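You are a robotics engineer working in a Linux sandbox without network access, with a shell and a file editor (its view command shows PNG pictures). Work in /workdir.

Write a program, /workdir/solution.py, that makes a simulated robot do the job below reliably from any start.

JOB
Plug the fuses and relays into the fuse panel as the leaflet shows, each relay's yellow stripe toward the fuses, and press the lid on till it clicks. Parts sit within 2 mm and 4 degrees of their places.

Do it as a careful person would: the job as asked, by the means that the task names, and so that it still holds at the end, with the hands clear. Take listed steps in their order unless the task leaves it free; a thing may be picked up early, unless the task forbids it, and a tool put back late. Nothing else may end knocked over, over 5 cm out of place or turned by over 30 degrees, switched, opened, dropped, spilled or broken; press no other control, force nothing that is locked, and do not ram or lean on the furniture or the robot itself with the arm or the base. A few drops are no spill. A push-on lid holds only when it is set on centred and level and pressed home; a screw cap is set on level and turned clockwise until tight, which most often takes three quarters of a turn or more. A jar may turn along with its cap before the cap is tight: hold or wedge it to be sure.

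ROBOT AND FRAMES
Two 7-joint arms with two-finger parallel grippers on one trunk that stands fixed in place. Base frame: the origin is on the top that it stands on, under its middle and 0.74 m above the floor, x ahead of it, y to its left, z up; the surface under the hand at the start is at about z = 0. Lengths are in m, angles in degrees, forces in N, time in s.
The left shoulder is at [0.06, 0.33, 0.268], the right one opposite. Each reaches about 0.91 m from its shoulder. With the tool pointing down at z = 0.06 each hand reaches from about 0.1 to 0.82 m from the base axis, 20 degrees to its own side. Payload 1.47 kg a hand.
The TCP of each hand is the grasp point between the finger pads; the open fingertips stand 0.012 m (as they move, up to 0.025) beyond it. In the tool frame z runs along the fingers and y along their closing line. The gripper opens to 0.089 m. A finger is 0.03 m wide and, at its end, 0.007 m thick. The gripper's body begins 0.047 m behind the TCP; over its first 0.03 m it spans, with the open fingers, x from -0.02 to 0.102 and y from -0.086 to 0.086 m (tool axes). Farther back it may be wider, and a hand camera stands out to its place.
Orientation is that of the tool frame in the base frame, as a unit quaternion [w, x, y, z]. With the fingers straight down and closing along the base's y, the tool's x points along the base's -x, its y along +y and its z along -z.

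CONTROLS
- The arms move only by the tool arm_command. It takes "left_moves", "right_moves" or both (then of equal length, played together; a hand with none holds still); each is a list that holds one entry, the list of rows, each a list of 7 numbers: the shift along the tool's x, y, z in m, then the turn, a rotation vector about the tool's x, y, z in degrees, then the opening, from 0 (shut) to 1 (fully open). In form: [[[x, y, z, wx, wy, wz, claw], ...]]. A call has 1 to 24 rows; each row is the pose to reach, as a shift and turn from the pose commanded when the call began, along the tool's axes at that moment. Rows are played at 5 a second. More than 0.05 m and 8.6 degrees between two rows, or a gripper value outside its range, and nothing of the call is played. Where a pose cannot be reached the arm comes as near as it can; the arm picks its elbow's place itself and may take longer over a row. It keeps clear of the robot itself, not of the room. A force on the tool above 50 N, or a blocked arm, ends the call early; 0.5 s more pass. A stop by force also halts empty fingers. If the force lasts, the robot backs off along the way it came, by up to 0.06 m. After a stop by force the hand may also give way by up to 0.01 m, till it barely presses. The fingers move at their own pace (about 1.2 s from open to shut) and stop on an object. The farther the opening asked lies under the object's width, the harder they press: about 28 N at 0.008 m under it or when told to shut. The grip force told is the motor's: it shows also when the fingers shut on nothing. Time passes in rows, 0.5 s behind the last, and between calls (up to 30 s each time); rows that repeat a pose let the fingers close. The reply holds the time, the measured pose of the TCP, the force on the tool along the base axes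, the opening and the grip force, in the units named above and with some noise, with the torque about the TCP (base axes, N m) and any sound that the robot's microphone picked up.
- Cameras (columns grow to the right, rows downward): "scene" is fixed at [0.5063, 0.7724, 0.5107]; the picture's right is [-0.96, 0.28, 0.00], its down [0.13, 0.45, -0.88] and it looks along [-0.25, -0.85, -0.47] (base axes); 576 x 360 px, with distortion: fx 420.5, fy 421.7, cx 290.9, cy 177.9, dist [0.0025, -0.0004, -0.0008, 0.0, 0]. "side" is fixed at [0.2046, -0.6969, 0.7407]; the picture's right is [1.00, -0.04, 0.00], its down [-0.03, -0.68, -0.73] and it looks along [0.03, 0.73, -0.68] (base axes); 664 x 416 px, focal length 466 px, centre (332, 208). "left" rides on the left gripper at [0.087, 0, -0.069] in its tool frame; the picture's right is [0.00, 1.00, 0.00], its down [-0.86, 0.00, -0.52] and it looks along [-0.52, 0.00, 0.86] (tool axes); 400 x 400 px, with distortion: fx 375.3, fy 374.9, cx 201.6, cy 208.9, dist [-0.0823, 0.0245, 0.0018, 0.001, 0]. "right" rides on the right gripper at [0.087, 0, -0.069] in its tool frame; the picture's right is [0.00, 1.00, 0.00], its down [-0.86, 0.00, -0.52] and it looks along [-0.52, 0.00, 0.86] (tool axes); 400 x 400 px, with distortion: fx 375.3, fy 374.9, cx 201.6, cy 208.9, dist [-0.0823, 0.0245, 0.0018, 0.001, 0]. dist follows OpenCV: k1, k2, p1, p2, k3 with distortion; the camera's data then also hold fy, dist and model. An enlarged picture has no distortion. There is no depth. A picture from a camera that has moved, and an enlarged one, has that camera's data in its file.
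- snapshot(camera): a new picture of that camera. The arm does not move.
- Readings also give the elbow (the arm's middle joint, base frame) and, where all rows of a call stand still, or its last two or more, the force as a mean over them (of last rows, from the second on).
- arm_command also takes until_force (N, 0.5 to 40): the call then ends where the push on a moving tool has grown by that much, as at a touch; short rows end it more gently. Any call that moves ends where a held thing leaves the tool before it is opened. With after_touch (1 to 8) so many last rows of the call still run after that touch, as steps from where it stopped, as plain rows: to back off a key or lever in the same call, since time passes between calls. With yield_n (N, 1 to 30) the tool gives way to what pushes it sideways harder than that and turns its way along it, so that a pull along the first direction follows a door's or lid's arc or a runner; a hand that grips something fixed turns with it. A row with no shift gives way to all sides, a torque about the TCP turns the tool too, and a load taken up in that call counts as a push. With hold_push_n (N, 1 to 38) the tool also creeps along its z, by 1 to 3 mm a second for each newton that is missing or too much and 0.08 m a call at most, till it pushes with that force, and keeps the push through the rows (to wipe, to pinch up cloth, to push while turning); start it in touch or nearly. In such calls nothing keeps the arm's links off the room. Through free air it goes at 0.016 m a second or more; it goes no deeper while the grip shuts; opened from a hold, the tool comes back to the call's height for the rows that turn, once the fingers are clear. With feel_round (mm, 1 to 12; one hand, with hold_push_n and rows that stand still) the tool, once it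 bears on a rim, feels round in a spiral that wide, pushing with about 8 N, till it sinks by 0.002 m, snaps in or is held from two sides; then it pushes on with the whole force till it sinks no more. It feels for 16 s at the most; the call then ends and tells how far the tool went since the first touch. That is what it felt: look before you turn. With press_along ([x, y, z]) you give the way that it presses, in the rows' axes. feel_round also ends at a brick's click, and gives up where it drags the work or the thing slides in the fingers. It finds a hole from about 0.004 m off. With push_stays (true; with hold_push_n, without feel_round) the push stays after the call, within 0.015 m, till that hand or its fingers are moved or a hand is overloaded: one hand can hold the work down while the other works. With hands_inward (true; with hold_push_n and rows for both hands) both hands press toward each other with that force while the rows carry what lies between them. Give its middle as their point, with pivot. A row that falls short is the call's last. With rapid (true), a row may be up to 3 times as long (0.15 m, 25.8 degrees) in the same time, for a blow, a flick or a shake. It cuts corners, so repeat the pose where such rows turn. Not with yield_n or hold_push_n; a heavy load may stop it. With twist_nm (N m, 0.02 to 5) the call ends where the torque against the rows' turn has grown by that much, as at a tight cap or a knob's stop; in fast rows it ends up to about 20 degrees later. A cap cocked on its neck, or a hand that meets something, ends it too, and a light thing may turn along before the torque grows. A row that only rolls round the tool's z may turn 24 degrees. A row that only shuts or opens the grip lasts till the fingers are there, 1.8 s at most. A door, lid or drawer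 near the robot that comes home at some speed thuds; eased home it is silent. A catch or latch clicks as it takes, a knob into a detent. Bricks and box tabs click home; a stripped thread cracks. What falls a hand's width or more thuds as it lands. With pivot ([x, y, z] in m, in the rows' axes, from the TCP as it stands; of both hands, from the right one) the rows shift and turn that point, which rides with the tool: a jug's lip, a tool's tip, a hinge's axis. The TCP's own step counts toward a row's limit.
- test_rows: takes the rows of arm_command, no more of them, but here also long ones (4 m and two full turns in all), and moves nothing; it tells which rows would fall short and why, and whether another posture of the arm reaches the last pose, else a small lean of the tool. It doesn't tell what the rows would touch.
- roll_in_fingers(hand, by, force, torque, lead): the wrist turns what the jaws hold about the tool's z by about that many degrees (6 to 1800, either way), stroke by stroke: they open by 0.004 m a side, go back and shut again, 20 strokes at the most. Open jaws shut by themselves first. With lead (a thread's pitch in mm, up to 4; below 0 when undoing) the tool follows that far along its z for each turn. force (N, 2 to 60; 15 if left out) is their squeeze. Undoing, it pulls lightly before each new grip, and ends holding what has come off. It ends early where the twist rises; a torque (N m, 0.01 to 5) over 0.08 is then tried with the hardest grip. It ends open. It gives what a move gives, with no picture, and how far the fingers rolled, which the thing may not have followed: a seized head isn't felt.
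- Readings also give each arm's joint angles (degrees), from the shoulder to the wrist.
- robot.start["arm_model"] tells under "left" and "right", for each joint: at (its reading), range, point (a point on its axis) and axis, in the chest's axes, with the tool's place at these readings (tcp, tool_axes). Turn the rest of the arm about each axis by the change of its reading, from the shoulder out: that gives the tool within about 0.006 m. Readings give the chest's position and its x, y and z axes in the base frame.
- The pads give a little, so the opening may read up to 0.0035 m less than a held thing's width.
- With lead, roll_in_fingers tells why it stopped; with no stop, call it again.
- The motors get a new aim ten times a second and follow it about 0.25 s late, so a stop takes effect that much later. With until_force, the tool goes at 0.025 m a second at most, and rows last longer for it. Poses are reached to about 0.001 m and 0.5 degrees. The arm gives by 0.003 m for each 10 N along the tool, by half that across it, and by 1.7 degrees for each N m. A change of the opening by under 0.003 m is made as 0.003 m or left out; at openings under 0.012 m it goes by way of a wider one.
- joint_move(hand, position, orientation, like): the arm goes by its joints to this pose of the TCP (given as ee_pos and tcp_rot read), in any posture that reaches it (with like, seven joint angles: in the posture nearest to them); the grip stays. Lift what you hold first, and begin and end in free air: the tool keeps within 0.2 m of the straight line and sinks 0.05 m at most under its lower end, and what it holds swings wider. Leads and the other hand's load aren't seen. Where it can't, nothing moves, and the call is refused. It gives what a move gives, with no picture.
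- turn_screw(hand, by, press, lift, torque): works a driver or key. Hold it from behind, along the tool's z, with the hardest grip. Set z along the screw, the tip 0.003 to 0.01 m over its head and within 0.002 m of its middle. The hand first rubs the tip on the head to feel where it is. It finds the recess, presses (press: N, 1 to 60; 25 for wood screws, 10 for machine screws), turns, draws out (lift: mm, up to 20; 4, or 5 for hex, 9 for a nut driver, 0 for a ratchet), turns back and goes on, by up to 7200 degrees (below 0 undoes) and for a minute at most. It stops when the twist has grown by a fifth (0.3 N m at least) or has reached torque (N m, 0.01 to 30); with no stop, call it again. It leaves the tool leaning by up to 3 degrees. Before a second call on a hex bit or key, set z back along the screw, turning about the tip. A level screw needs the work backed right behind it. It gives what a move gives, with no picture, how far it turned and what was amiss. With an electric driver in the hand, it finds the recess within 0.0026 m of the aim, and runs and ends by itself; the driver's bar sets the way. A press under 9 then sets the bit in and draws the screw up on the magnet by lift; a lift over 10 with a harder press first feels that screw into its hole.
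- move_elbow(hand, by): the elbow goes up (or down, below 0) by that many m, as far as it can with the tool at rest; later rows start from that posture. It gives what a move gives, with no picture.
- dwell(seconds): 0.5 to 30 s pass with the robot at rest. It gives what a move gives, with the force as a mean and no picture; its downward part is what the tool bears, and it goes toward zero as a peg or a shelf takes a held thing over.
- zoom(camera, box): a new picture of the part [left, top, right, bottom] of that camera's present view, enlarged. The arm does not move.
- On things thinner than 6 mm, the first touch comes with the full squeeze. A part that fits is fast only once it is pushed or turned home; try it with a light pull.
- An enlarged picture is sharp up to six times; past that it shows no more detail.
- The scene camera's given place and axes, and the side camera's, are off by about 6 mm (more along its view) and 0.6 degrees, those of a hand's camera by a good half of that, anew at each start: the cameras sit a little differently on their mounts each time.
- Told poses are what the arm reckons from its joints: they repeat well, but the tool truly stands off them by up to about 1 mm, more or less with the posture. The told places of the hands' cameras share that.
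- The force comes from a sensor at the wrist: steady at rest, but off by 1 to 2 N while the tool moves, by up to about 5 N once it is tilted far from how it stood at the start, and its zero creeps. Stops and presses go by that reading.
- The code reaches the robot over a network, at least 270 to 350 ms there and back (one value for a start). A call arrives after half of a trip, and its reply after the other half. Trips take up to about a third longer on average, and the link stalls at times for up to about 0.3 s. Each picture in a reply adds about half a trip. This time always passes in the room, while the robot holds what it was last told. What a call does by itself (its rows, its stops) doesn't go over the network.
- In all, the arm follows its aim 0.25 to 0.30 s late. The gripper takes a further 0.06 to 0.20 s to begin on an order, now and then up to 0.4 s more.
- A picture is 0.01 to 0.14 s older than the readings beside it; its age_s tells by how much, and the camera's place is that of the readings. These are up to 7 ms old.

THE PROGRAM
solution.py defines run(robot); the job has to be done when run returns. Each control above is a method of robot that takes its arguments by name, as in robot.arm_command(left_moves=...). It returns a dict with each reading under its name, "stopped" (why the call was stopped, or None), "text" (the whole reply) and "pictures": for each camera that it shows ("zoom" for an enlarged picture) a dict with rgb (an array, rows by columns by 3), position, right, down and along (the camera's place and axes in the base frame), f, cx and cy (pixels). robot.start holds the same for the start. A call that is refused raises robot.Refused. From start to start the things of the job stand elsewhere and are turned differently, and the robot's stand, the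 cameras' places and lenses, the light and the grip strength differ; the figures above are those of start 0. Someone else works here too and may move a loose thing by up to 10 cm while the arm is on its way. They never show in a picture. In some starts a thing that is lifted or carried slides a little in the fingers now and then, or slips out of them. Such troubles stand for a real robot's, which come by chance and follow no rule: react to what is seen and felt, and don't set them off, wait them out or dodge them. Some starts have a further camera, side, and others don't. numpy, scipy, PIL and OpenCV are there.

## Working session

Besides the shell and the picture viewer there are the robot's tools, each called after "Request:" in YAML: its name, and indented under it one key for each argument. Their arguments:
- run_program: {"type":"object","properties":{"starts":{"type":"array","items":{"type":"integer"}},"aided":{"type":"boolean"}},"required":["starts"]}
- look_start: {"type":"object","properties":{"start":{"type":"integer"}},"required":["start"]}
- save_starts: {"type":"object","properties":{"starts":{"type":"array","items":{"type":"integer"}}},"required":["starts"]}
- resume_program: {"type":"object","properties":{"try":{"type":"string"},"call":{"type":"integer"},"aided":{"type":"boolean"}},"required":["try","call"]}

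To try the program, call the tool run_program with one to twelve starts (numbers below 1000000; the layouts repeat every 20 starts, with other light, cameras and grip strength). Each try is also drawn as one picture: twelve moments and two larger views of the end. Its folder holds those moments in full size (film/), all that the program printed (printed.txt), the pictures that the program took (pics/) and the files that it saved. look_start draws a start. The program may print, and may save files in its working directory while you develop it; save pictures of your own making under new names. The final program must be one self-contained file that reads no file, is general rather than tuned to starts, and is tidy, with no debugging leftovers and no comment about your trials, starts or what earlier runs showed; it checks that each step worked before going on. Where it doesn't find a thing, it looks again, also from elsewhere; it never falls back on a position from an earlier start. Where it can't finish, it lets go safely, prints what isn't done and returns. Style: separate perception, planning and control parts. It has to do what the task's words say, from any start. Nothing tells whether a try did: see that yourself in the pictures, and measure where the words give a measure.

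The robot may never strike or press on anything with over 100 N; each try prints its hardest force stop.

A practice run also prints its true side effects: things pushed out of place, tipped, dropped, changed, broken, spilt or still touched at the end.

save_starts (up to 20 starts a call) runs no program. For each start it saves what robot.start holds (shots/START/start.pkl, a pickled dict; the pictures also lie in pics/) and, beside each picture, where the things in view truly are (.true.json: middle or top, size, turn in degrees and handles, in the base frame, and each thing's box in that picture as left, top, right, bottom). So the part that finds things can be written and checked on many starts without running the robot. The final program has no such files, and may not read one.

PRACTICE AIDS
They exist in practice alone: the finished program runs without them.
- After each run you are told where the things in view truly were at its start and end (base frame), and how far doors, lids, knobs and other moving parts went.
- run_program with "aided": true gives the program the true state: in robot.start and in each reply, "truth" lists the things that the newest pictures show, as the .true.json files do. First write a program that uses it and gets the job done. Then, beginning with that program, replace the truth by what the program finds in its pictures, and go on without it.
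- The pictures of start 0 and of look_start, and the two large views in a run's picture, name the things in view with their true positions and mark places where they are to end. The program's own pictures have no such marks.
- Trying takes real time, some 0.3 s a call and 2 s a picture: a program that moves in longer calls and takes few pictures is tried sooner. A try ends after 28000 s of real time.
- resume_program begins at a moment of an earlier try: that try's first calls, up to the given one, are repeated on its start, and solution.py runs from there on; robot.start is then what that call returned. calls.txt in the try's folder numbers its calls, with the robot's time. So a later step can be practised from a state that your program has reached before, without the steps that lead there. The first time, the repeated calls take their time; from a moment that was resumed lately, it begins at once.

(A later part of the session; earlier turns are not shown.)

Request:
run_program:
  starts: [113,114,116,117,118,119,105,112,123,124,135,122]

```text
start 113: the program ran to its end; ended at 1166 s after 573 calls; force stops 0; side effects: none; picture: runs/023_start113/film.png
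truly, at the start (base frame, m): maxi fuse middle [0.156, 0.171, 0.004], turned -36.0 degrees; maxi fuse middle [0.44, 0.076, 0.004], turned 168.0 degrees; maxi fuse middle [0.36, 0.183, 0.004], turned -4.0 degrees; maxi fuse middle [0.393, 0.131, 0.004], turned 18.0 degrees; maxi fuse middle [0.153, 0.282, 0.004], turned -35.0 degrees; maxi fuse middle [0.382, 0.061, 0.004], turned 126.0 degrees; plug-in relay middle [0.119, -0.194, 0.014], turned 108.0 degrees; plug-in relay middle [0.349, -0.379, 0.014], turned 17.0 degrees; plug-in relay middle [0.144, -0.058, 0.014], turned 77.0 degrees; plug-in relay middle [0.395, -0.298, 0.014], turned 16.0 degrees; fuse panel lid middle [0.394, -0.094, 0.031], turned -86.0 degrees; fuse leaflet middle [0.592, -0.069, 0.133], turned -87.0 degrees
truly, at the end (base frame, m): maxi fuse middle [0.236, -0.003, 0.041], turned 90.0 degrees; maxi fuse middle [0.236, -0.127, 0.041], turned -90.0 degrees; maxi fuse middle [0.236, -0.065, 0.041], turned -90.0 degrees; maxi fuse middle [0.236, 0.028, 0.041], turned -90.0 degrees; maxi fuse middle [0.236, -0.034, 0.041], turned -90.0 degrees; maxi fuse middle [0.236, -0.096, 0.041], turned -90.0 degrees; plug-in relay middle [0.284, -0.027, 0.043], turned -90.0 degrees; plug-in relay middle [0.284, -0.12, 0.043], turned -90.0 degrees; plug-in relay middle [0.284, 0.02, 0.043], turned -90.0 degrees; plug-in relay middle [0.284, -0.073, 0.043], turned -90.0 degrees; fuse panel lid middle [0.26, -0.05, 0.058], turned -90.0 degrees; trailer hub middle [0.24, 0.585, 0.03], turned -90.0 degrees; hub leaflet middle [0.558, 0.75, 0.133], turned -90.0 degrees
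R2: the relay slipped out of the right hand

start 114: the program ran to its end; ended at 1075 s after 547 calls; force stops 0; side effects: none; picture: runs/023_start114/film.png
truly, at the start (base frame, m): maxi fuse middle [0.271, 0.202, 0.004], turned -68.0 degrees; maxi fuse middle [0.479, 0.112, 0.004], turned 75.0 degrees; maxi fuse middle [0.323, 0.193, 0.004], turned 82.0 degrees; maxi fuse middle [0.098, -0.007, 0.004], turned 146.0 degrees; maxi fuse middle [0.163, 0.142, 0.004], turned 2.0 degrees; maxi fuse middle [0.493, 0.016, 0.004], turned -123.0 degrees; plug-in relay middle [0.15, -0.239, 0.014], turned 73.0 degrees; plug-in relay middle [0.209, -0.313, 0.014], turned 45.0 degrees; plug-in relay middle [0.233, -0.213, 0.014], turned 115.0 degrees; plug-in relay middle [0.342, -0.525, 0.014], turned 7.0 degrees; fuse panel lid middle [0.44, -0.138, 0.031], turned -90.0 degrees; fuse leaflet middle [0.639, -0.133, 0.133], turned -89.0 degrees
truly, at the end (base frame, m): maxi fuse middle [0.286, -0.103, 0.041], turned -90.0 degrees; maxi fuse middle [0.286, -0.227, 0.041], turned -90.0 degrees; maxi fuse middle [0.286, -0.165, 0.041], turned -90.0 degrees; maxi fuse middle [0.286, -0.072, 0.041], turned -90.0 degrees; maxi fuse middle [0.286, -0.134, 0.041], turned -90.0 degrees; maxi fuse middle [0.286, -0.196, 0.041], turned -90.0 degrees; plug-in relay middle [0.334, -0.127, 0.043], turned -90.0 degrees; plug-in relay middle [0.334, -0.22, 0.043], turned -90.0 degrees; plug-in relay middle [0.334, -0.08, 0.043], turned -90.0 degrees; plug-in relay middle [0.334, -0.173, 0.043], turned -90.0 degrees; fuse panel lid middle [0.31, -0.15, 0.058], turned -90.0 degrees; trailer hub middle [0.29, 0.485, 0.03], turned -90.0 degrees; hub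 leaflet middle [0.608, 0.65, 0.133], turned -90.0 degrees

start 116: the program ran to its end; ended at 1473 s after 687 calls; force stops 0; side effects: none; picture: runs/023_start116/film.png
truly, at the start (base frame, m): maxi fuse middle [0.093, 0.227, 0.004], turned 119.0 degrees; maxi fuse middle [0.221, -0.067, 0.004], turned 164.0 degrees; maxi fuse middle [0.147, -0.103, 0.004], turned 172.0 degrees; maxi fuse middle [0.147, 0.148, 0.004], turned -43.0 degrees; maxi fuse middle [0.446, 0.234, 0.004], turned 153.0 degrees; maxi fuse middle [0.213, 0.221, 0.004], turned 41.0 degrees; plug-in relay middle [0.422, -0.169, 0.014], turned 133.0 degrees; plug-in relay middle [0.192, -0.374, 0.014], turned 130.0 degrees; plug-in relay middle [0.141, -0.156, 0.014], turned 152.0 degrees; plug-in relay middle [0.31, -0.402, 0.014], turned 168.0 degrees; fuse panel lid middle [0.46, 0.02, 0.031], turned 93.0 degrees; fuse leaflet middle [0.644, -0.05, 0.133], turned -90.0 degrees
truly, at the end (base frame, m): maxi fuse middle [0.286, -0.003, 0.041], turned 90.0 degrees; maxi fuse middle [0.286, -0.127, 0.041], turned -90.0 degrees; maxi fuse middle [0.286, -0.065, 0.041], turned -90.0 degrees; maxi fuse middle [0.286, 0.028, 0.041], turned -90.0 degrees; maxi fuse middle [0.286, -0.034, 0.041], turned -90.0 degrees; maxi fuse middle [0.286, -0.096, 0.041], turned -90.0 degrees; plug-in relay middle [0.334, -0.027, 0.043], turned -90.0 degrees; plug-in relay middle [0.334, -0.12, 0.043], turned -90.0 degrees; plug-in relay middle [0.334, 0.02, 0.043], turned -90.0 degrees; plug-in relay middle [0.334, -0.073, 0.043], turned -90.0 degrees; fuse panel lid middle [0.31, -0.05, 0.058], turned 90.0 degrees; trailer hub middle [0.29, 0.585, 0.03], turned -90.0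 degrees
F2: the fuse slipped out of the right hand
F4: the fuse has slid too far for handing over

start 117: the program ran to its end; ended at 1715 s after 794 calls; force stops 0; side effects: none; picture: runs/023_start117/film.png
truly, at the start (base frame, m): maxi fuse middle [0.125, 0.175, 0.004], turned -14.0 degrees; maxi fuse middle [0.119, 0.059, 0.004], turned 28.0 degrees; maxi fuse middle [0.203, 0.128, 0.004], turned -11.0 degrees; maxi fuse middle [0.236, 0.071, 0.004], turned -78.0 degrees; maxi fuse middle [0.232, -0.005, 0.004], turned -60.0 degrees; maxi fuse middle [0.309, 0.427, 0.004], turned 7.0 degrees; plug-in relay middle [0.417, -0.111, 0.014], turned 19.0 degrees; plug-in relay middle [0.212, -0.092, 0.014], turned -85.0 degrees; plug-in relay middle [0.457, -0.202, 0.014], turned -131.0 degrees; plug-in relay middle [0.479, -0.102, 0.014], turned 151.0 degrees; fuse panel lid middle [0.435, 0.067, 0.031], turned 88.0 degrees; fuse leaflet middle [0.644, 0.05, 0.133], turned -90.0 degrees
truly, at the end (base frame, m): maxi fuse middle [0.286, 0.097, 0.041], turned -90.0 degrees; maxi fuse middle [0.286, -0.027, 0.041], turned -90.0 degrees; maxi fuse middle [0.286, 0.035, 0.041], turned -90.0 degrees; maxi fuse middle [0.286, 0.128, 0.041], turned -90.0 degrees; maxi fuse middle [0.286, 0.066, 0.041], turned -90.0 degrees; maxi fuse middle [0.286, 0.004, 0.041], turned -90.0 degrees; plug-in relay middle [0.334, 0.073, 0.043], turned -90.0 degrees; plug-in relay middle [0.334, -0.02, 0.043], turned -90.0 degrees; plug-in relay middle [0.334, 0.12, 0.043], turned -90.0 degrees; plug-in relay middle [0.334, 0.027, 0.044], turned -90.0 degrees; fuse panel lid middle [0.31, 0.05, 0.058], turned 90.0 degrees; trailer hub middle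 [0.29, 0.685, 0.03], turned -90.0 degrees
R1: the fingers met something on their way down
R1: the relay has slid too far in the fingers
R2: the relay has slid too far for handing over
R2: the relay has slid too far for handing over

start 118: the program ran to its end; ended at 1226 s after 594 calls; force stops 0; side effects: none; picture: runs/023_start118/film.png
truly, at the start (base frame, m): maxi fuse middle [0.091, 0.186, 0.004], turned 122.0 degrees; maxi fuse middle [0.223, 0.097, 0.004], turned 145.0 degrees; maxi fuse middle [0.39, 0.134, 0.004], turned -153.0 degrees; maxi fuse middle [0.336, 0.392, 0.004], turned -136.0 degrees; maxi fuse middle [0.475, 0.195, 0.004], turned -27.0 degrees; maxi fuse middle [0.415, 0.232, 0.004], turned 178.0 degrees; plug-in relay middle [0.499, -0.186, 0.014], turned 128.0 degrees; plug-in relay middle [0.184, -0.088, 0.014], turned 100.0 degrees; plug-in relay middle [0.101, -0.177, 0.014], turned -126.0 degrees; plug-in relay middle [0.259, -0.297, 0.014], turned 125.0 degrees; fuse panel lid middle [0.466, -0.009, 0.031], turned -92.0 degrees; fuse leaflet middle [0.643, 0.002, 0.133], turned -88.0 degrees
truly, at the end (base frame, m): maxi fuse middle [0.286, 0.097, 0.041], turned -90.0 degrees; maxi fuse middle [0.286, -0.027, 0.041], turned -90.0 degrees; maxi fuse middle [0.286, 0.035, 0.041], turned -90.0 degrees; maxi fuse middle [0.286, 0.128, 0.041], turned -90.0 degrees; maxi fuse middle [0.286, 0.066, 0.041], turned -90.0 degrees; maxi fuse middle [0.286, 0.004, 0.041], turned -90.0 degrees; plug-in relay middle [0.334, 0.073, 0.043], turned -89.0 degrees; plug-in relay middle [0.334, -0.02, 0.043], turned -90.0 degrees; plug-in relay middle [0.334, 0.12, 0.043], turned -90.0 degrees; plug-in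 relay middle [0.334, 0.027, 0.043], turned -90.0 degrees; fuse panel lid middle [0.31, 0.05, 0.058], turned -90.0 degrees; trailer hub middle [0.29, 0.685, 0.03], turned -90.0 degrees
R3: the relay slipped out of the right hand

start 119: the program ran to its end; ended at 1156 s after 553 calls; force stops 0; side effects: none; picture: runs/023_start119/film.png
truly, at the start (base frame, m): maxi fuse middle [0.496, 0.252, 0.004], turned -118.0 degrees; maxi fuse middle [0.087, 0.103, 0.004], turned -136.0 degrees; maxi fuse middle [0.468, 0.183, 0.004], turned 85.0 degrees; maxi fuse middle [0.227, 0.036, 0.004], turned -171.0 degrees; maxi fuse middle [0.189, 0.122, 0.004], turned 104.0 degrees; maxi fuse middle [0.233, -0.029, 0.004], turned -83.0 degrees; plug-in relay middle [0.212, -0.237, 0.014], turned -156.0 degrees; plug-in relay middle [0.321, -0.29, 0.014], turned 109.0 degrees; plug-in relay middle [0.323, -0.085, 0.014], turned -82.0 degrees; plug-in relay middle [0.433, -0.112, 0.014], turned 176.0 degrees; fuse panel lid middle [0.433, 0.025, 0.031], turned -95.0 degrees; fuse leaflet middle [0.635, 0.12, 0.133], turned -91.0 degrees
truly, at the end (base frame, m): maxi fuse middle [0.286, 0.097, 0.041], turned -90.0 degrees; maxi fuse middle [0.286, -0.028, 0.041], turned -90.0 degrees; maxi fuse middle [0.286, 0.034, 0.041], turned -90.0 degrees; maxi fuse middle [0.286, 0.127, 0.041], turned -90.0 degrees; maxi fuse middle [0.286, 0.065, 0.041], turned -90.0 degrees; maxi fuse middle [0.286, 0.004, 0.041], turned -90.0 degrees; plug-in relay middle [0.334, 0.073, 0.043], turned -90.0 degrees; plug-in relay middle [0.334, -0.02, 0.044], turned -90.0 degrees; plug-in relay middle [0.334, 0.12, 0.043], turned -90.0 degrees; plug-in relay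 middle [0.334, 0.027, 0.043], turned -90.0 degrees; fuse panel lid middle [0.31, 0.05, 0.058], turned -90.0 degrees; trailer hub middle [0.29, 0.685, 0.03], turned -90.0 degrees

start 105: the program ran to its end; ended at 1201 s after 572 calls; force stops 0; side effects: none; picture: runs/023_start105/film.png
truly, at the start (base frame, m): maxi fuse middle [0.348, 0.01, 0.004], turned -72.0 degrees; maxi fuse middle [0.278, 0.123, 0.008], turned -1.0 degrees; maxi fuse middle [0.464, 0.06, 0.004], turned -168.0 degrees; maxi fuse middle [0.256, 0.37, 0.004], turned -36.0 degrees; maxi fuse middle [0.454, -0.026, 0.004], turned 4.0 degrees; maxi fuse middle [0.29, -0.122, 0.006], turned 0.0 degrees; plug-in relay middle [0.37, -0.05, 0.014], turned 54.0 degrees; plug-in relay middle [0.164, 0.065, 0.014], turned -82.0 degrees; plug-in relay middle [0.379, -0.249, 0.014], turned -74.0 degrees; plug-in relay middle [0.162, -0.078, 0.014], turned 170.0 degrees; fuse panel lid middle [0.417, 0.222, 0.031], turned -87.0 degrees; fuse leaflet middle [0.599, 0.024, 0.133], turned -89.0 degrees
truly, at the end (base frame, m): maxi fuse middle [0.236, 0.047, 0.041], turned -90.0 degrees; maxi fuse middle [0.236, -0.077, 0.041], turned 90.0 degrees; maxi fuse middle [0.236, -0.015, 0.041], turned -90.0 degrees; maxi fuse middle [0.236, 0.078, 0.041], turned -90.0 degrees; maxi fuse middle [0.236, 0.016, 0.041], turned 90.0 degrees; maxi fuse middle [0.236, -0.046, 0.041], turned 90.0 degrees; plug-in relay middle [0.284, 0.023, 0.043], turned -90.0 degrees; plug-in relay middle [0.284, -0.07, 0.043], turned -90.0 degrees; plug-in relay middle [0.284, 0.07, 0.044], turned -90.0 degrees; plug-in relay middle [0.284, -0.023, 0.043], turned -90.0 degrees; fuse panel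 lid middle [0.26, 0.0, 0.058], turned -90.0 degrees; trailer hub middle [0.24, 0.635, 0.03], turned -90.0 degrees

start 112: the program ran to its end; ended at 1366 s after 655 calls; force stops 0; side effects: none; picture: runs/023_start112/film.png
truly, at the start (base frame, m): maxi fuse middle [0.433, 0.248, 0.004], turned 126.0 degrees; maxi fuse middle [0.232, 0.241, 0.004], turned 131.0 degrees; maxi fuse middle [0.324, -0.18, 0.008], turned -27.0 degrees; maxi fuse middle [0.413, 0.094, 0.004], turned -74.0 degrees; maxi fuse middle [0.395, 0.167, 0.004], turned 130.0 degrees; maxi fuse middle [0.202, -0.086, 0.004], turned 97.0 degrees; plug-in relay middle [0.422, -0.291, 0.014], turned -89.0 degrees; plug-in relay middle [0.453, -0.193, 0.014], turned -71.0 degrees; plug-in relay middle [0.139, -0.033, 0.014], turned 173.0 degrees; plug-in relay middle [0.2, -0.401, 0.014], turned -144.0 degrees; fuse panel lid middle [0.436, -0.045, 0.031], turned -91.0 degrees; fuse leaflet middle [0.635, -0.068, 0.133], turned -90.0 degrees
truly, at the end (base frame, m): maxi fuse middle [0.286, -0.003, 0.041], turned -90.0 degrees; maxi fuse middle [0.286, -0.127, 0.041], turned -90.0 degrees; maxi fuse middle [0.286, -0.065, 0.041], turned -90.0 degrees; maxi fuse middle [0.286, 0.028, 0.041], turned -90.0 degrees; maxi fuse middle [0.286, -0.034, 0.041], turned -90.0 degrees; maxi fuse middle [0.286, -0.096, 0.041], turned -90.0 degrees; plug-in relay middle [0.334, -0.027, 0.043], turned -90.0 degrees; plug-in relay middle [0.334, -0.12, 0.043], turned -90.0 degrees; plug-in relay middle [0.334, 0.02, 0.043], turned -90.0 degrees; plug-in relay middle [0.334, -0.073, 0.043], turned -90.0 degrees; fuse panel lid middle [0.31, -0.05, 0.058], turned -90.0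 degrees; trailer hub middle [0.29, 0.585, 0.03], turned -90.0 degrees
R1: the relay has slid too far for handing over

start 123: the program ran to its end; ended at 1154 s after 553 calls; force stops 0; side effects: none; picture: runs/023_start123/film.png
truly, at the start (base frame, m): maxi fuse middle [0.146, -0.037, 0.004], turned 126.0 degrees; maxi fuse middle [0.146, 0.161, 0.004], turned -72.0 degrees; maxi fuse middle [0.231, 0.179, 0.004], turned -4.0 degrees; maxi fuse middle [0.333, -0.017, 0.005], turned 59.0 degrees; maxi fuse middle [0.205, -0.255, 0.004], turned -148.0 degrees; maxi fuse middle [0.445, 0.053, 0.004], turned 131.0 degrees; plug-in relay middle [0.408, -0.239, 0.014], turned -25.0 degrees; plug-in relay middle [0.452, -0.315, 0.014], turned 151.0 degrees; plug-in relay middle [0.215, -0.132, 0.014], turned -147.0 degrees; plug-in relay middle [0.261, -0.497, 0.014], turned 0.0 degrees; fuse panel lid middle [0.44, -0.092, 0.031], turned -95.0 degrees; fuse leaflet middle [0.633, -0.168, 0.133], turned -91.0 degrees
truly, at the end (base frame, m): maxi fuse middle [0.286, -0.103, 0.041], turned -90.0 degrees; maxi fuse middle [0.286, -0.227, 0.041], turned -90.0 degrees; maxi fuse middle [0.286, -0.165, 0.041], turned -90.0 degrees; maxi fuse middle [0.286, -0.072, 0.041], turned -90.0 degrees; maxi fuse middle [0.286, -0.134, 0.041], turned -90.0 degrees; maxi fuse middle [0.286, -0.196, 0.041], turned -90.0 degrees; plug-in relay middle [0.334, -0.127, 0.043], turned -90.0 degrees; plug-in relay middle [0.334, -0.22, 0.043], turned -90.0 degrees; plug-in relay middle [0.334, -0.08, 0.043], turned -90.0 degrees; plug-in relay middle [0.334, -0.173, 0.043], turned -90.0 degrees; fuse panel lid middle [0.31, -0.15, 0.058], turned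 -90.0 degrees; trailer hub middle [0.29, 0.485, 0.03], turned -90.0 degrees; hub leaflet middle [0.608, 0.65, 0.133], turned -90.0 degrees

start 124: the program ran to its end; ended at 1246 s after 594 calls; force stops 0; side effects: none; picture: runs/023_start124/film.png
truly, at the start (base frame, m): maxi fuse middle [0.159, 0.059, 0.004], turned 3.0 degrees; maxi fuse middle [0.165, -0.089, 0.004], turned -64.0 degrees; maxi fuse middle [0.459, 0.196, 0.004], turned -31.0 degrees; maxi fuse middle [0.135, 0.128, 0.004], turned 111.0 degrees; maxi fuse middle [0.452, 0.129, 0.004], turned 64.0 degrees; maxi fuse middle [0.215, 0.111, 0.004], turned -97.0 degrees; plug-in relay middle [0.282, 0.075, 0.015], turned 173.0 degrees; plug-in relay middle [0.231, -0.374, 0.014], turned 94.0 degrees; plug-in relay middle [0.155, -0.254, 0.014], turned 173.0 degrees; plug-in relay middle [0.497, -0.247, 0.014], turned 45.0 degrees; fuse panel lid middle [0.43, -0.077, 0.031], turned -87.0 degrees; fuse leaflet middle [0.646, -0.047, 0.133], turned -91.0 degrees
truly, at the end (base frame, m): maxi fuse middle [0.286, -0.003, 0.041], turned -90.0 degrees; maxi fuse middle [0.286, -0.127, 0.041], turned -90.0 degrees; maxi fuse middle [0.286, -0.065, 0.041], turned -90.0 degrees; maxi fuse middle [0.286, 0.028, 0.041], turned -90.0 degrees; maxi fuse middle [0.286, -0.034, 0.042], turned -90.0 degrees; maxi fuse middle [0.286, -0.096, 0.041], turned -90.0 degrees; plug-in relay middle [0.334, -0.027, 0.043], turned -90.0 degrees; plug-in relay middle [0.334, -0.12, 0.043], turned -90.0 degrees; plug-in relay middle [0.334, 0.02, 0.043], turned -90.0 degrees; plug-in relay middle [0.334, -0.073, 0.043], turned -90.0 degrees; fuse panel lid middle [0.31, -0.05,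 0.058], turned -90.0 degrees; trailer hub middle [0.29, 0.585, 0.03], turned -90.0 degrees
R1: the relay was not between the fingers

start 135: the program ran to its end; ended at 1620 s after 712 calls; force stops 0; side effects: none; picture: runs/023_start135/film.png
truly, at the start (base frame, m): maxi fuse middle [0.133, 0.108, 0.004], turned 137.0 degrees; maxi fuse middle [0.39, 0.151, 0.004], turned 54.0 degrees; maxi fuse middle [0.092, 0.0, 0.004], turned -81.0 degrees; maxi fuse middle [0.003, 0.125, 0.004], turned -87.0 degrees; maxi fuse middle [0.22, 0.34, 0.004], turned 158.0 degrees; maxi fuse middle [0.419, 0.323, 0.004], turned 74.0 degrees; plug-in relay middle [0.39, -0.238, 0.014], turned 177.0 degrees; plug-in relay middle [0.322, -0.161, 0.014], turned -147.0 degrees; plug-in relay middle [0.078, -0.12, 0.014], turned 98.0 degrees; plug-in relay middle [0.205, -0.14, 0.014], turned -91.0 degrees; fuse panel lid middle [0.338, 0.002, 0.031], turned -100.0 degrees; fuse leaflet middle [0.543, -0.063, 0.133], turned -88.0 degrees
truly, at the end (base frame, m): maxi fuse middle [0.186, 0.047, 0.041], turned 90.0 degrees; maxi fuse middle [0.186, -0.077, 0.041], turned -90.0 degrees; maxi fuse middle [0.186, -0.015, 0.041], turned -90.0 degrees; maxi fuse middle [0.186, 0.078, 0.041], turned -90.0 degrees; maxi fuse middle [0.186, 0.015, 0.041], turned 90.0 degrees; maxi fuse middle [0.186, -0.046, 0.041], turned 90.0 degrees; plug-in relay middle [0.234, 0.023, 0.043], turned -90.0 degrees; plug-in relay middle [0.234, -0.07, 0.043], turned -90.0 degrees; plug-in relay middle [0.234, 0.07, 0.043], turned -89.0 degrees; plug-in relay middle [0.234, -0.023, 0.043], turned -90.0 degrees; fuse panel lid middle [0.21, 0.0, 0.058], turned -90.0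 degrees; trailer hub middle [0.19, 0.635, 0.03], turned -90.0 degrees; hub leaflet middle [0.508, 0.8, 0.133], turned -90.0 degrees
R4: a relay is not where it was seen
F3: the fuse slipped out of the left hand
F5: the fuse slipped out of the left hand

start 122: the program ran to its end; ended at 1196 s after 561 calls; force stops 0; side effects: none; picture: runs/023_start122/film.png
truly, at the start (base frame, m): maxi fuse middle [0.426, -0.204, 0.004], turned 117.0 degrees; maxi fuse middle [0.169, -0.081, 0.004], turned -120.0 degrees; maxi fuse middle [0.222, -0.183, 0.004], turned 13.0 degrees; maxi fuse middle [0.422, 0.199, 0.004], turned 65.0 degrees; maxi fuse middle [0.094, -0.007, 0.004], turned 58.0 degrees; maxi fuse middle [0.477, -0.145, 0.004], turned 123.0 degrees; plug-in relay middle [0.423, -0.443, 0.014], turned 10.0 degrees; plug-in relay middle [0.461, -0.29, 0.014], turned 65.0 degrees; plug-in relay middle [0.232, -0.076, 0.014], turned 158.0 degrees; plug-in relay middle [0.156, -0.288, 0.014], turned -18.0 degrees; fuse panel lid middle [0.436, 0.004, 0.031], turned 85.0 degrees; fuse leaflet middle [0.648, -0.081, 0.133], turned -88.0 degrees
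truly, at the end (base frame, m): maxi fuse middle [0.286, -0.053, 0.041], turned -90.0 degrees; maxi fuse middle [0.286, -0.177, 0.041], turned -90.0 degrees; maxi fuse middle [0.286, -0.115, 0.041], turned -90.0 degrees; maxi fuse middle [0.286, -0.023, 0.041], turned -90.0 degrees; maxi fuse middle [0.286, -0.085, 0.041], turned -90.0 degrees; maxi fuse middle [0.286, -0.146, 0.041], turned -90.0 degrees; plug-in relay middle [0.334, -0.077, 0.043], turned -90.0 degrees; plug-in relay middle [0.334, -0.17, 0.043], turned -90.0 degrees; plug-in relay middle [0.334, -0.03, 0.043], turned -90.0 degrees; plug-in relay middle [0.334, -0.123, 0.043], turned -90.0 degrees; fuse panel lid middle [0.31, -0.1, 0.058], turned 90.0 degrees; trailer hub middle [0.29, 0.535, 0.03], turned -90.0 degrees
```

View /workdir/runs/023_start117/film.png

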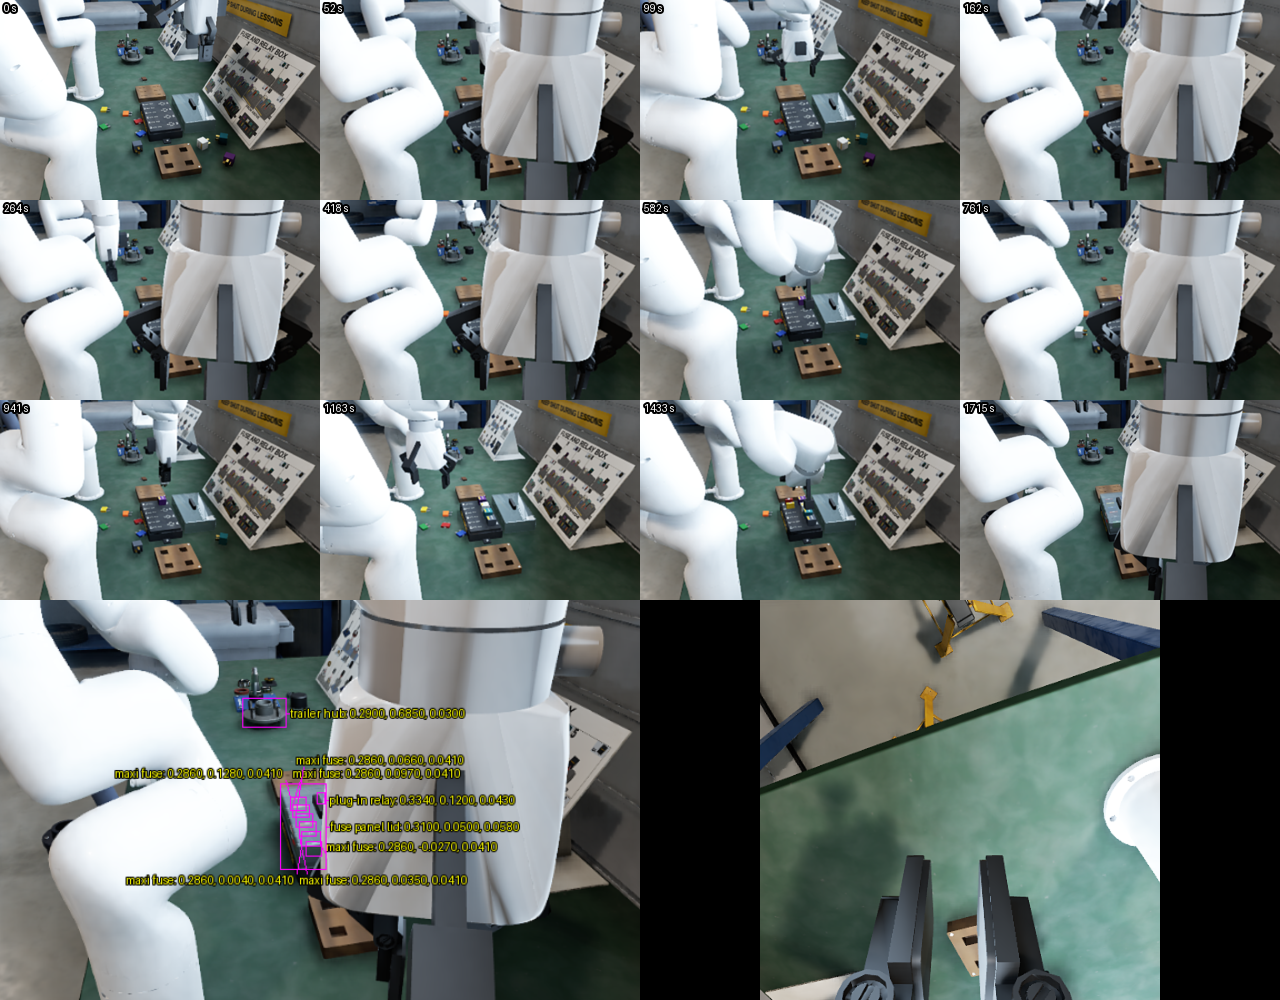

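```bash
cd /workdir && ls runs/023_start117 runs/023_start117/film | head -40; for d in runs/023_*; do echo "$d: $(wc -l < $d/printed.txt) lines; clicks: $(grep -c -i click $d/calls.txt)"; done; head -5 runs/023_start117/calls.txt | cut -c1-250; tail -12 runs/023_start117/calls.txt | cut -c1-250
```

```text
runs/023_start117:
calls.txt
film
film.png
pics
printed.txt
solution.py

runs/023_start117/film:
00_0s.png
01_52s.png
02_99s.png
03_162s.png
04_264s.png
05_418s.png
06_582s.png
07_761s.png
08_941s.png
09_1163s.png
10_1433s.png
11_1715s.png
runs/023_start105: 0 lines; clicks: 0
runs/023_start112: 1 lines; clicks: 0
runs/023_start113: 1 lines; clicks: 0
runs/023_start114: 0 lines; clicks: 0
runs/023_start116: 2 lines; clicks: 0
runs/023_start117: 4 lines; clicks: 0
runs/023_start118: 1 lines; clicks: 0
runs/023_start119: 0 lines; clicks: 0
runs/023_start122: 0 lines; clicks: 0
runs/023_start123: 0 lines; clicks: 0
runs/023_start124: 1 lines; clicks: 0
runs/023_start135: 3 lines; clicks: 0
1 5.0 s joint_move
2 10.0 s joint_move
3 15.2 s joint_move
4 15.5 s snapshot
5 24.1 s joint_move
783 1690.2 s arm_command
784 1691.9 s arm_command
785 1693.8 s arm_command
786 1696.0 s arm_command
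787 1699.0 s arm_command
788 1700.1 s arm_command
789 1703.6 s arm_command
790 1706.2 s arm_command
791 1709.0 s arm_command
792 1710.5 s arm_command
793 1712.0 s arm_command
794 1715.2 s joint_move
```

```bash
cd /workdir && grep -n -i "click" solution.py | cut -c1-170; ls runs/023_start117/pics | grep png | tail -8; ls runs/023_start117/pics | grep png | head -8; cmp solution.py runs/023_start117/solution.py && echo same
```

```text
1578:        self.snapped |= "snap" in heard or "click" in heard
2383:        """Set the lid on the panel and press it until it clicks."""
797_zoom.png
798_zoom.png
812_zoom.png
820_zoom.png
821_zoom.png
832_zoom.png
833_zoom.png
846_zoom.png
000_left.png
000_right.png
000_scene.png
000_side.png
006_right.png
012_zoom.png
017_zoom.png
021_zoom.png
same
```

```bash
cd /workdir && sed -n 2290,2440p solution.py; python - <<'E'
from PIL import Image
import glob
fs=sorted(glob.glob('runs/023_start117/pics/*.png'))
sel=[f for f in fs if 'zoom' in f][:3]+fs[-9:]
W=Image.new('RGB',(4*380,3*380))
for i,f in enumerate(sel):
    im=Image.open(f).convert('RGB'); im.thumbnail((380,380)); W.paste(im,((i%4)*380,(i//4)*380))
W.save('tmp/last117.png'); print([f.split('/')[-1] for f in sel])
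E
```

```text
        seat = self.carry_to(arm, socket)
        part.pose, regrasp = seat, replace(grasp, opening=grasp.width + 6 * MM)
        for _ in range(3):
            self.line_up(arm, seat)
            snapped = self.push_home(arm, grasp.tcp_for(seat), part.kind.pin_length)
            if snapped or self.stands_in(arm, seat):
                break
            arm.move(LINING_UP @ arm.tcp, stride=0.01)
        else:
            raise Trouble("the pins did not find their slots")
        arm.grip(regrasp.opening)
        arm.load = None
        arm.move(LINING_UP @ arm.tcp)
        if not (snapped or self.press_head(arm, apply(seat, -part.kind.size[2] * Z))):
            part.misfits.append(socket)
            self.pull_out(arm, Load(regrasp, part))
            raise Trouble(f"the {part.kind.name} does not latch in this socket")
        self.scene.loose.remove(part)
        self.scene.seated[socket] = part

    def carry_to(self, arm, socket):
        """Take the held part over its socket. Returns its pose once home; a fuse may go either way round."""
        kind, grasp = arm.load.part.kind, arm.load.grasp
        seats = [self.scene.socket(socket) @ turn(Z, roll) for roll in ((0, 180) if kind is FUSE else (0,))]
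        # Near the robot the hand's camera had better face away from the post.
        seats.sort(key=lambda seat: -grasp.tcp_for(seat)[0, 0] * (seat[0, 3] < 0.26))
        for seat in seats:
            if self.cell.travel(arm, grasp.tcp_for(LINING_UP @ seat)):
                return seat
        raise Trouble("the socket is out of reach")

    def line_up(self, arm, seat):
        """Hold the part over its seat until the cameras find it there."""
        kind, grasp = arm.load.part.kind, arm.load.grasp
        for _ in range(3):
            arm.move_exactly(grasp.tcp_for(LINING_UP @ seat))
            if not arm.grips_squarely():
                raise Trouble(f"the {kind.name} is cocked in the fingers")
            self.scout.see_held(arm)
            if head_cover(kind, grasp) < 5 * MM or angle_between(grasp.in_hand[:3, 2], Z) > 20:
                raise Trouble(f"the {kind.name} has slid too far in the fingers")
            if is_near(arm.tcp @ grasp.in_hand, LINING_UP @ seat, 3 * MM, 4):
                return
        raise Trouble(f"the {kind.name} could not be lined up")

    def push_home(self, arm, home, depth):
        """Come down lightly, feel for the way in if need be, and press. Tells whether it snapped."""
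        def entered():
            return arm.tcp[2, 3] - home[2, 3] < depth - 2.2 * MM

        arm.move_exactly(shift((depth + 3 * MM) * Z) @ home)
        arm.snapped = False
        unloaded = arm.force
        arm.move(shift(-MM * Z) @ home, stride=MM, until_force=5)
        if not entered():
            arm.feel_round(PRESSING_FORCE)
        if entered():
            self.press(arm, unloaded)
        return arm.snapped

    def press(self, arm, unloaded):
        """Press ever harder until something snaps, and take the force off again."""
        for force in (22, PRESSING_FORCE):
            if not arm.snapped:
                arm.press(force)
        if not arm.snapped:
            arm.nudge(-(HARDEST_FORCE - arm.force[2] + unloaded[2]) * GIVE_PER_NEWTON * Z)
        arm.ease_off()

    def stands_in(self, arm, seat):
        """Whether the held part is seen to be far enough in its socket to stand by itself."""
        self.scout.see_held(arm)
        return is_near(arm.tcp @ arm.load.grasp.in_hand, seat, 8 * MM, 12)

    def press_head(self, arm, head):
        """Press a part that stands in its socket with the shut fingertips. Tells whether it snapped."""
        arm.grip(0)
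        tcp = placed(arm.tcp, head + finger_reach(0) * Z)
        arm.move_exactly(shift(0.012 * Z) @ tcp)
        unloaded = arm.force
        arm.move(shift(-2 * MM * Z) @ tcp, stride=MM, until_force=5)
        self.press(arm, unloaded)
        arm.move(LINING_UP @ arm.tcp)
        return arm.snapped

    def pull_out(self, arm, load):
        """Take a part that stands in a socket by its head and draw it out."""
        arm.grip(load.grasp.opening)
        self.handler.come_down(arm, load.grasp.tcp_for(load.part.pose))
        self.handler.close_on(arm, load)
        arm.move(LINING_UP @ arm.tcp, stride=0.005)

    def close_lid(self):
        """Set the lid on the panel and press it until it clicks."""
        seat = self.scene.panel @ LID_SEAT
        arm = self.handler.take_lid(seat)
        home = self.handler.carry_lid(arm, seat)
        if arm.feel_to(shift(0.014 * Z) @ home, 5) > 2 * MM or not self.push_home(arm, home, 0.0085):
            raise Trouble("the lid did not go onto the panel")
        self.handler.let_go(arm)


# --------------------------------------------------------------------------------------------------
# The job
# --------------------------------------------------------------------------------------------------

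ATTEMPTS = 7


class Job:
    """Plugs in the relays, then the fuses, and closes the lid."""

    def __init__(self, robot):
        self.troubles = (Trouble, robot.Refused)
        self.cell = Cell(robot)
        self.scene = self.cell.scene
        self.scout = Scout(self.cell)
        self.handler = Handler(self.cell, self.scout)
        self.fitter = Fitter(self.cell, self.scout, self.handler)
        self.left_to_do = [*SOCKETS, "lid"]

    def do(self):
        for arm in self.cell.arms:
            self.cell.park(arm)
        self.scout.get_bearings()
        while self.left_to_do:
            self.persist(self.left_to_do[0])
            self.left_to_do.pop(0)

    def persist(self, step):
        """Do one step; after trouble, empty the hands and start it again with a new look round."""
        for _ in range(ATTEMPTS):
            try:
                self.empty_hands()
                self.handler.right_lid()
                if step in SOCKETS:
                    return self.fitter.plug(self.handler.fetch(step), step)
                return self.fitter.close_lid()
            except self.troubles as trouble:
                print(f"{step}: {trouble}")
                self.recover()
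        raise Trouble(f"{step} failed {ATTEMPTS} times")

    def recover(self):
        try:
            self.empty_hands()
        except self.troubles as trouble:
            print(trouble)
        self.scene.forget(self.scene.loose)
        self.scene.lid = None

['012_zoom.png', '017_zoom.png', '021_zoom.png', '795_zoom.png', '797_zoom.png', '798_zoom.png', '812_zoom.png', '820_zoom.png', '821_zoom.png', '832_zoom.png', '833_zoom.png', '846_zoom.png']
```

View /workdir/tmp/last117.png

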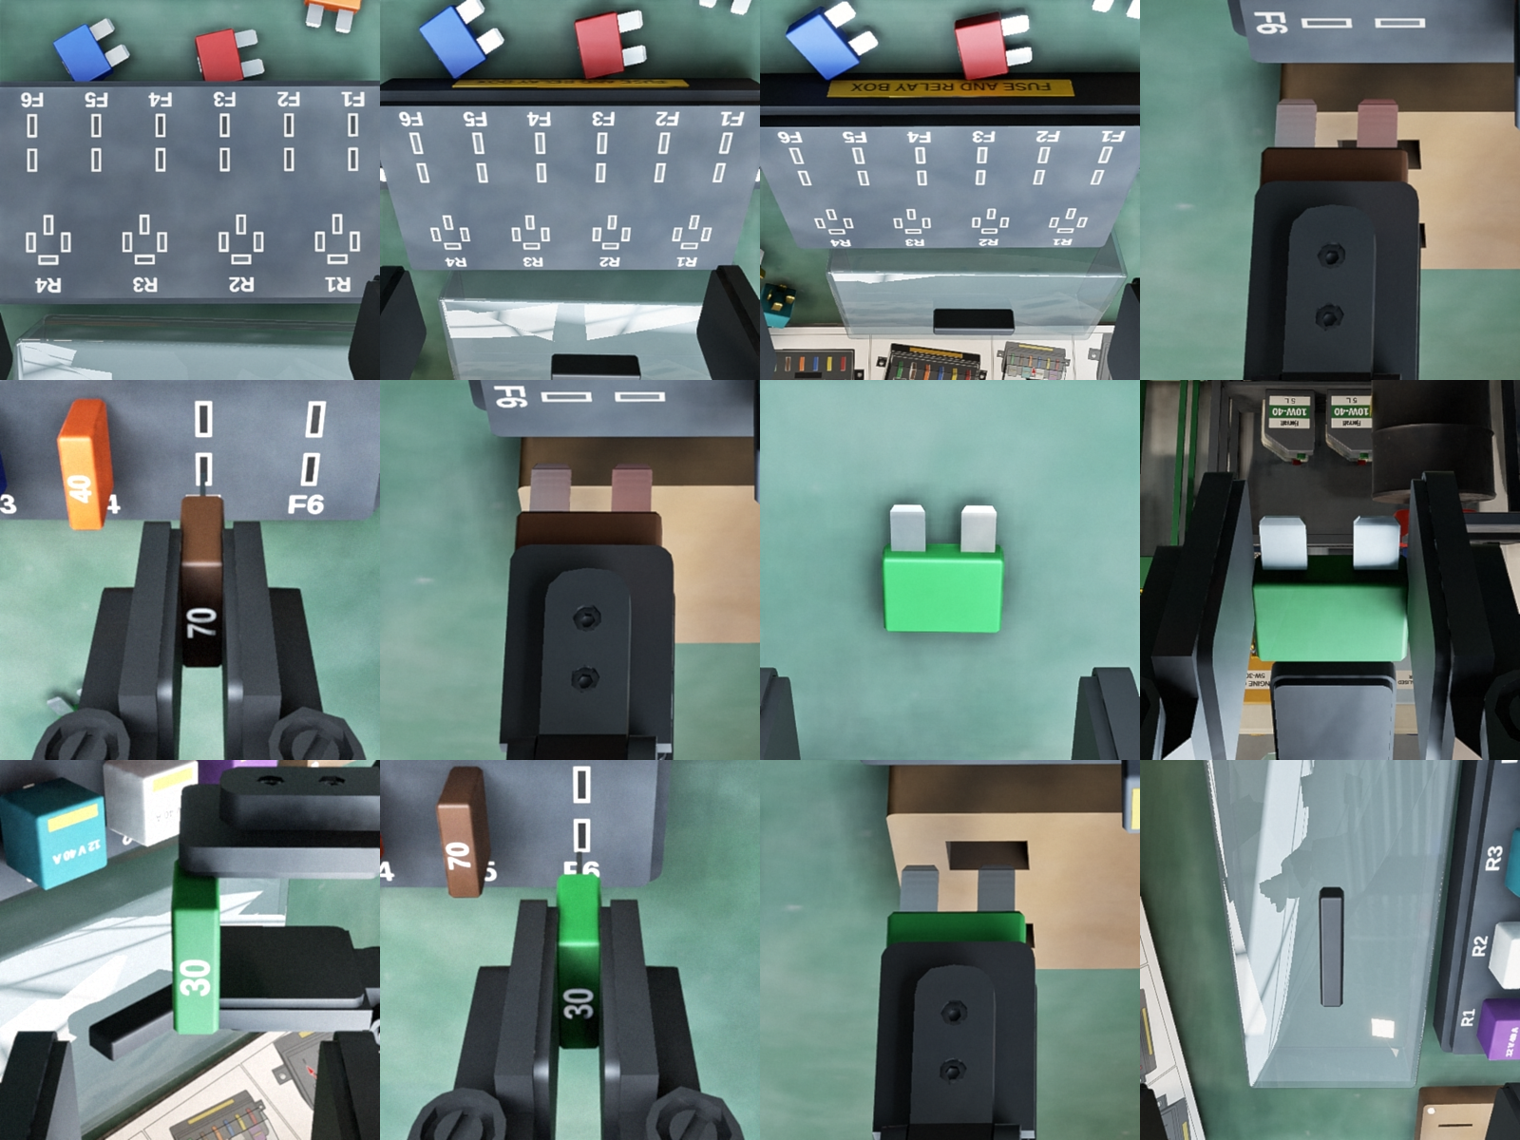

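```bash
cd /workdir && sed -n 1,140p solution.py; grep -n -i "leaflet" solution.py | cut -c1-160
```

```text
"""Plug the relays and fuses into the fuse panel as the leaflet shows and press the lid on.

The parts lie on their sides. One hand picks a part up by the pin end of its body, the other
takes it over by its head, holds it over its socket and presses it home. All places come from the
hand cameras, which are first calibrated on the slots of the panel.

The file has five parts: geometry, shapes, perception, planning and control; the job is last.
Lengths are in metres, angles in degrees, and a pose is a 4 x 4 matrix.
"""
import functools
import itertools
from dataclasses import dataclass, field, replace

import cv2
import numpy as np
from scipy.optimize import least_squares, linear_sum_assignment
from scipy.spatial.transform import Rotation

# --------------------------------------------------------------------------------------------------
# Geometry
# --------------------------------------------------------------------------------------------------

X, Y, Z = np.eye(3)
MM = 0.001
inverse = np.linalg.inv
length = np.linalg.norm


def pose_of(rotation=np.eye(3), origin=(0, 0, 0)):
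    pose = np.eye(4)
    pose[:3, :3], pose[:3, 3] = rotation, origin
    return pose


def shift(vector):
    return pose_of(origin=vector)


def turn(axis, degrees):
    return pose_of(Rotation.from_rotvec(np.radians(degrees) * np.asarray(axis)).as_matrix())


def frame(x_axis, z_axis, origin=(0, 0, 0)):
    return pose_of(np.c_[x_axis, np.cross(z_axis, x_axis), z_axis], origin)


def upright(origin, yaw):
    return shift(origin) @ turn(Z, yaw)


def placed(pose, origin):
    """The same orientation at another origin."""
    return pose_of(pose[:3, :3], origin)


def apply(pose, points):
    return np.asarray(points) @ pose[:3, :3].T + pose[:3, 3]


def step_pose(step):
    """The pose for a shift and a rotation vector (six numbers)."""
    return pose_of(Rotation.from_rotvec(np.radians(step[3:])).as_matrix(), step[:3])


def step_between(start, end):
    """The shift and rotation vector that lead from one pose to another, in the first one's axes."""
    relative = inverse(start) @ end
    return np.r_[relative[:3, 3], np.degrees(Rotation.from_matrix(relative[:3, :3]).as_rotvec())]


def gap_between(one, other):
    """Distance and angle between two poses."""
    step = step_between(one, other)
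    return length(step[:3]), length(step[3:])


def is_near(one, other, reach, angle):
    distance, turned = gap_between(one, other)
    return distance < reach and turned < angle


def bearing_of(vector):
    return np.degrees(np.arctan2(vector[1], vector[0]))


def yaw_of(pose):
    return bearing_of(pose[:3, 0])


def angle_between(one, other):
    return np.degrees(np.arctan2(length(np.cross(one, other)), np.dot(one, other)))


def turn_toward(one, other, limit=180):
    """The shortest turn that takes one direction to another, or at most so far toward it."""
    axis = np.cross(one, other)
    return turn(axis / (length(axis) + 1e-12), min(angle_between(one, other), limit))


def about(point, rotation):
    return shift(point) @ rotation @ shift(-point)


def grid(*axes):
    """All combinations of the given coordinates, as an array of points."""
    return np.stack(np.meshgrid(*axes, indexing="ij"), -1)


def level_offsets(reach, pitch, heights=(0,)):
    steps = np.arange(-reach, reach + pitch / 2, pitch)
    return grid(steps, steps, heights).reshape(-1, 3)


def all_turns(span, pitch=13):
    """Orientations about a pitch apart, for a thing that looks the same when rolled by the span."""
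    count = round(4 * np.pi / np.radians(pitch) ** 2)
    return [turn(Z, 137.508 * k) @ turn(Y, np.degrees(np.arccos(1 - (2 * k + 1) / count))) @ turn(Z, roll)
            for k in range(count) for roll in range(0, span, pitch)]


class Box:
    def __init__(self, size, centre=(0, 0, 0), pose=np.eye(4)):
        self.half = np.asarray(size, float) / 2
        self.pose = pose @ shift(centre)
        self.top = self.pose[2, 3] + abs(self.pose[2, :3]) @ self.half

    def moved(self, pose):
        return Box(2 * self.half, pose=pose @ self.pose)

    def grown(self, margin):
        return Box(2 * (self.half + margin), pose=self.pose)

    def local(self, points):
        return (points - self.pose[:3, 3]) @ self.pose[:3, :3]

    def corners(self):
        return apply(self.pose, grid(*[(-h, h) for h in self.half]).reshape(-1, 3))

    def surface(self, spacing):
        """Points spread over all six faces."""
1:"""Plug the relays and fuses into the fuse panel as the leaflet shows and press the lid on.
214:# The leaflet's frame lies in the middle of its lower edge, x up its slanted face.
215:LEAFLET_SIZE = np.array([0.303, 0.420])
216:LEAFLET_SLANT = turn(Y, -61)
217:LEAFLET_STAND = Box((*LEAFLET_SIZE, 0.2), (LEAFLET_SIZE[0] / 2, 0, -0.098))
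843:# Perception: the lid and the leaflet
895:def find_leaflet(view):
896:    """The leaflet's pose, found by the white margin along its lower edge and sides, or None."""
898:    half = LEAFLET_SIZE[1] / 2
908:            inner, outer = (apply(foot @ LEAFLET_SLANT, rim[:, :3] + way * (pitch / 2 + 2 * MM) * rim[:, 3:])
914:    return best @ LEAFLET_SLANT if score > 0.25 else None
918:    """The drawing of the panel from above on the leaflet: its pose and its scale, or None."""
1006:    leaflet: np.ndarray = None
1047:        return ROBOT_BODY + ([] if self.leaflet is None else [LEAFLET_STAND.moved(self.leaflet)])
1795:        self.read_leaflet()
1826:    def read_leaflet(self):
1830:                leaflet = arm and find_leaflet(arm.look())
1831:                if leaflet is not None and self.read_plan(leaflet):
1833:        raise Trouble("the leaflet could not be read")
1835:    def read_plan(self, leaflet):
1836:        """Face the leaflet and read its plan of the panel. Tells whether that worked."""
1837:        middle = apply(leaflet, 0.14 * X)
1838:        arm = self.cell.aim_either([looking_at(middle, far, yaw_of(leaflet), 45) for far in (0.48, 0.42)])
1840:        leaflet = view and find_leaflet(view)
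1841:        if leaflet is None:
1843:        self.scene.leaflet = leaflet
1844:        found = find_plan(view, leaflet @ shift(0.15 * X), (0.17, 0.23), 0.8 * MM)
```

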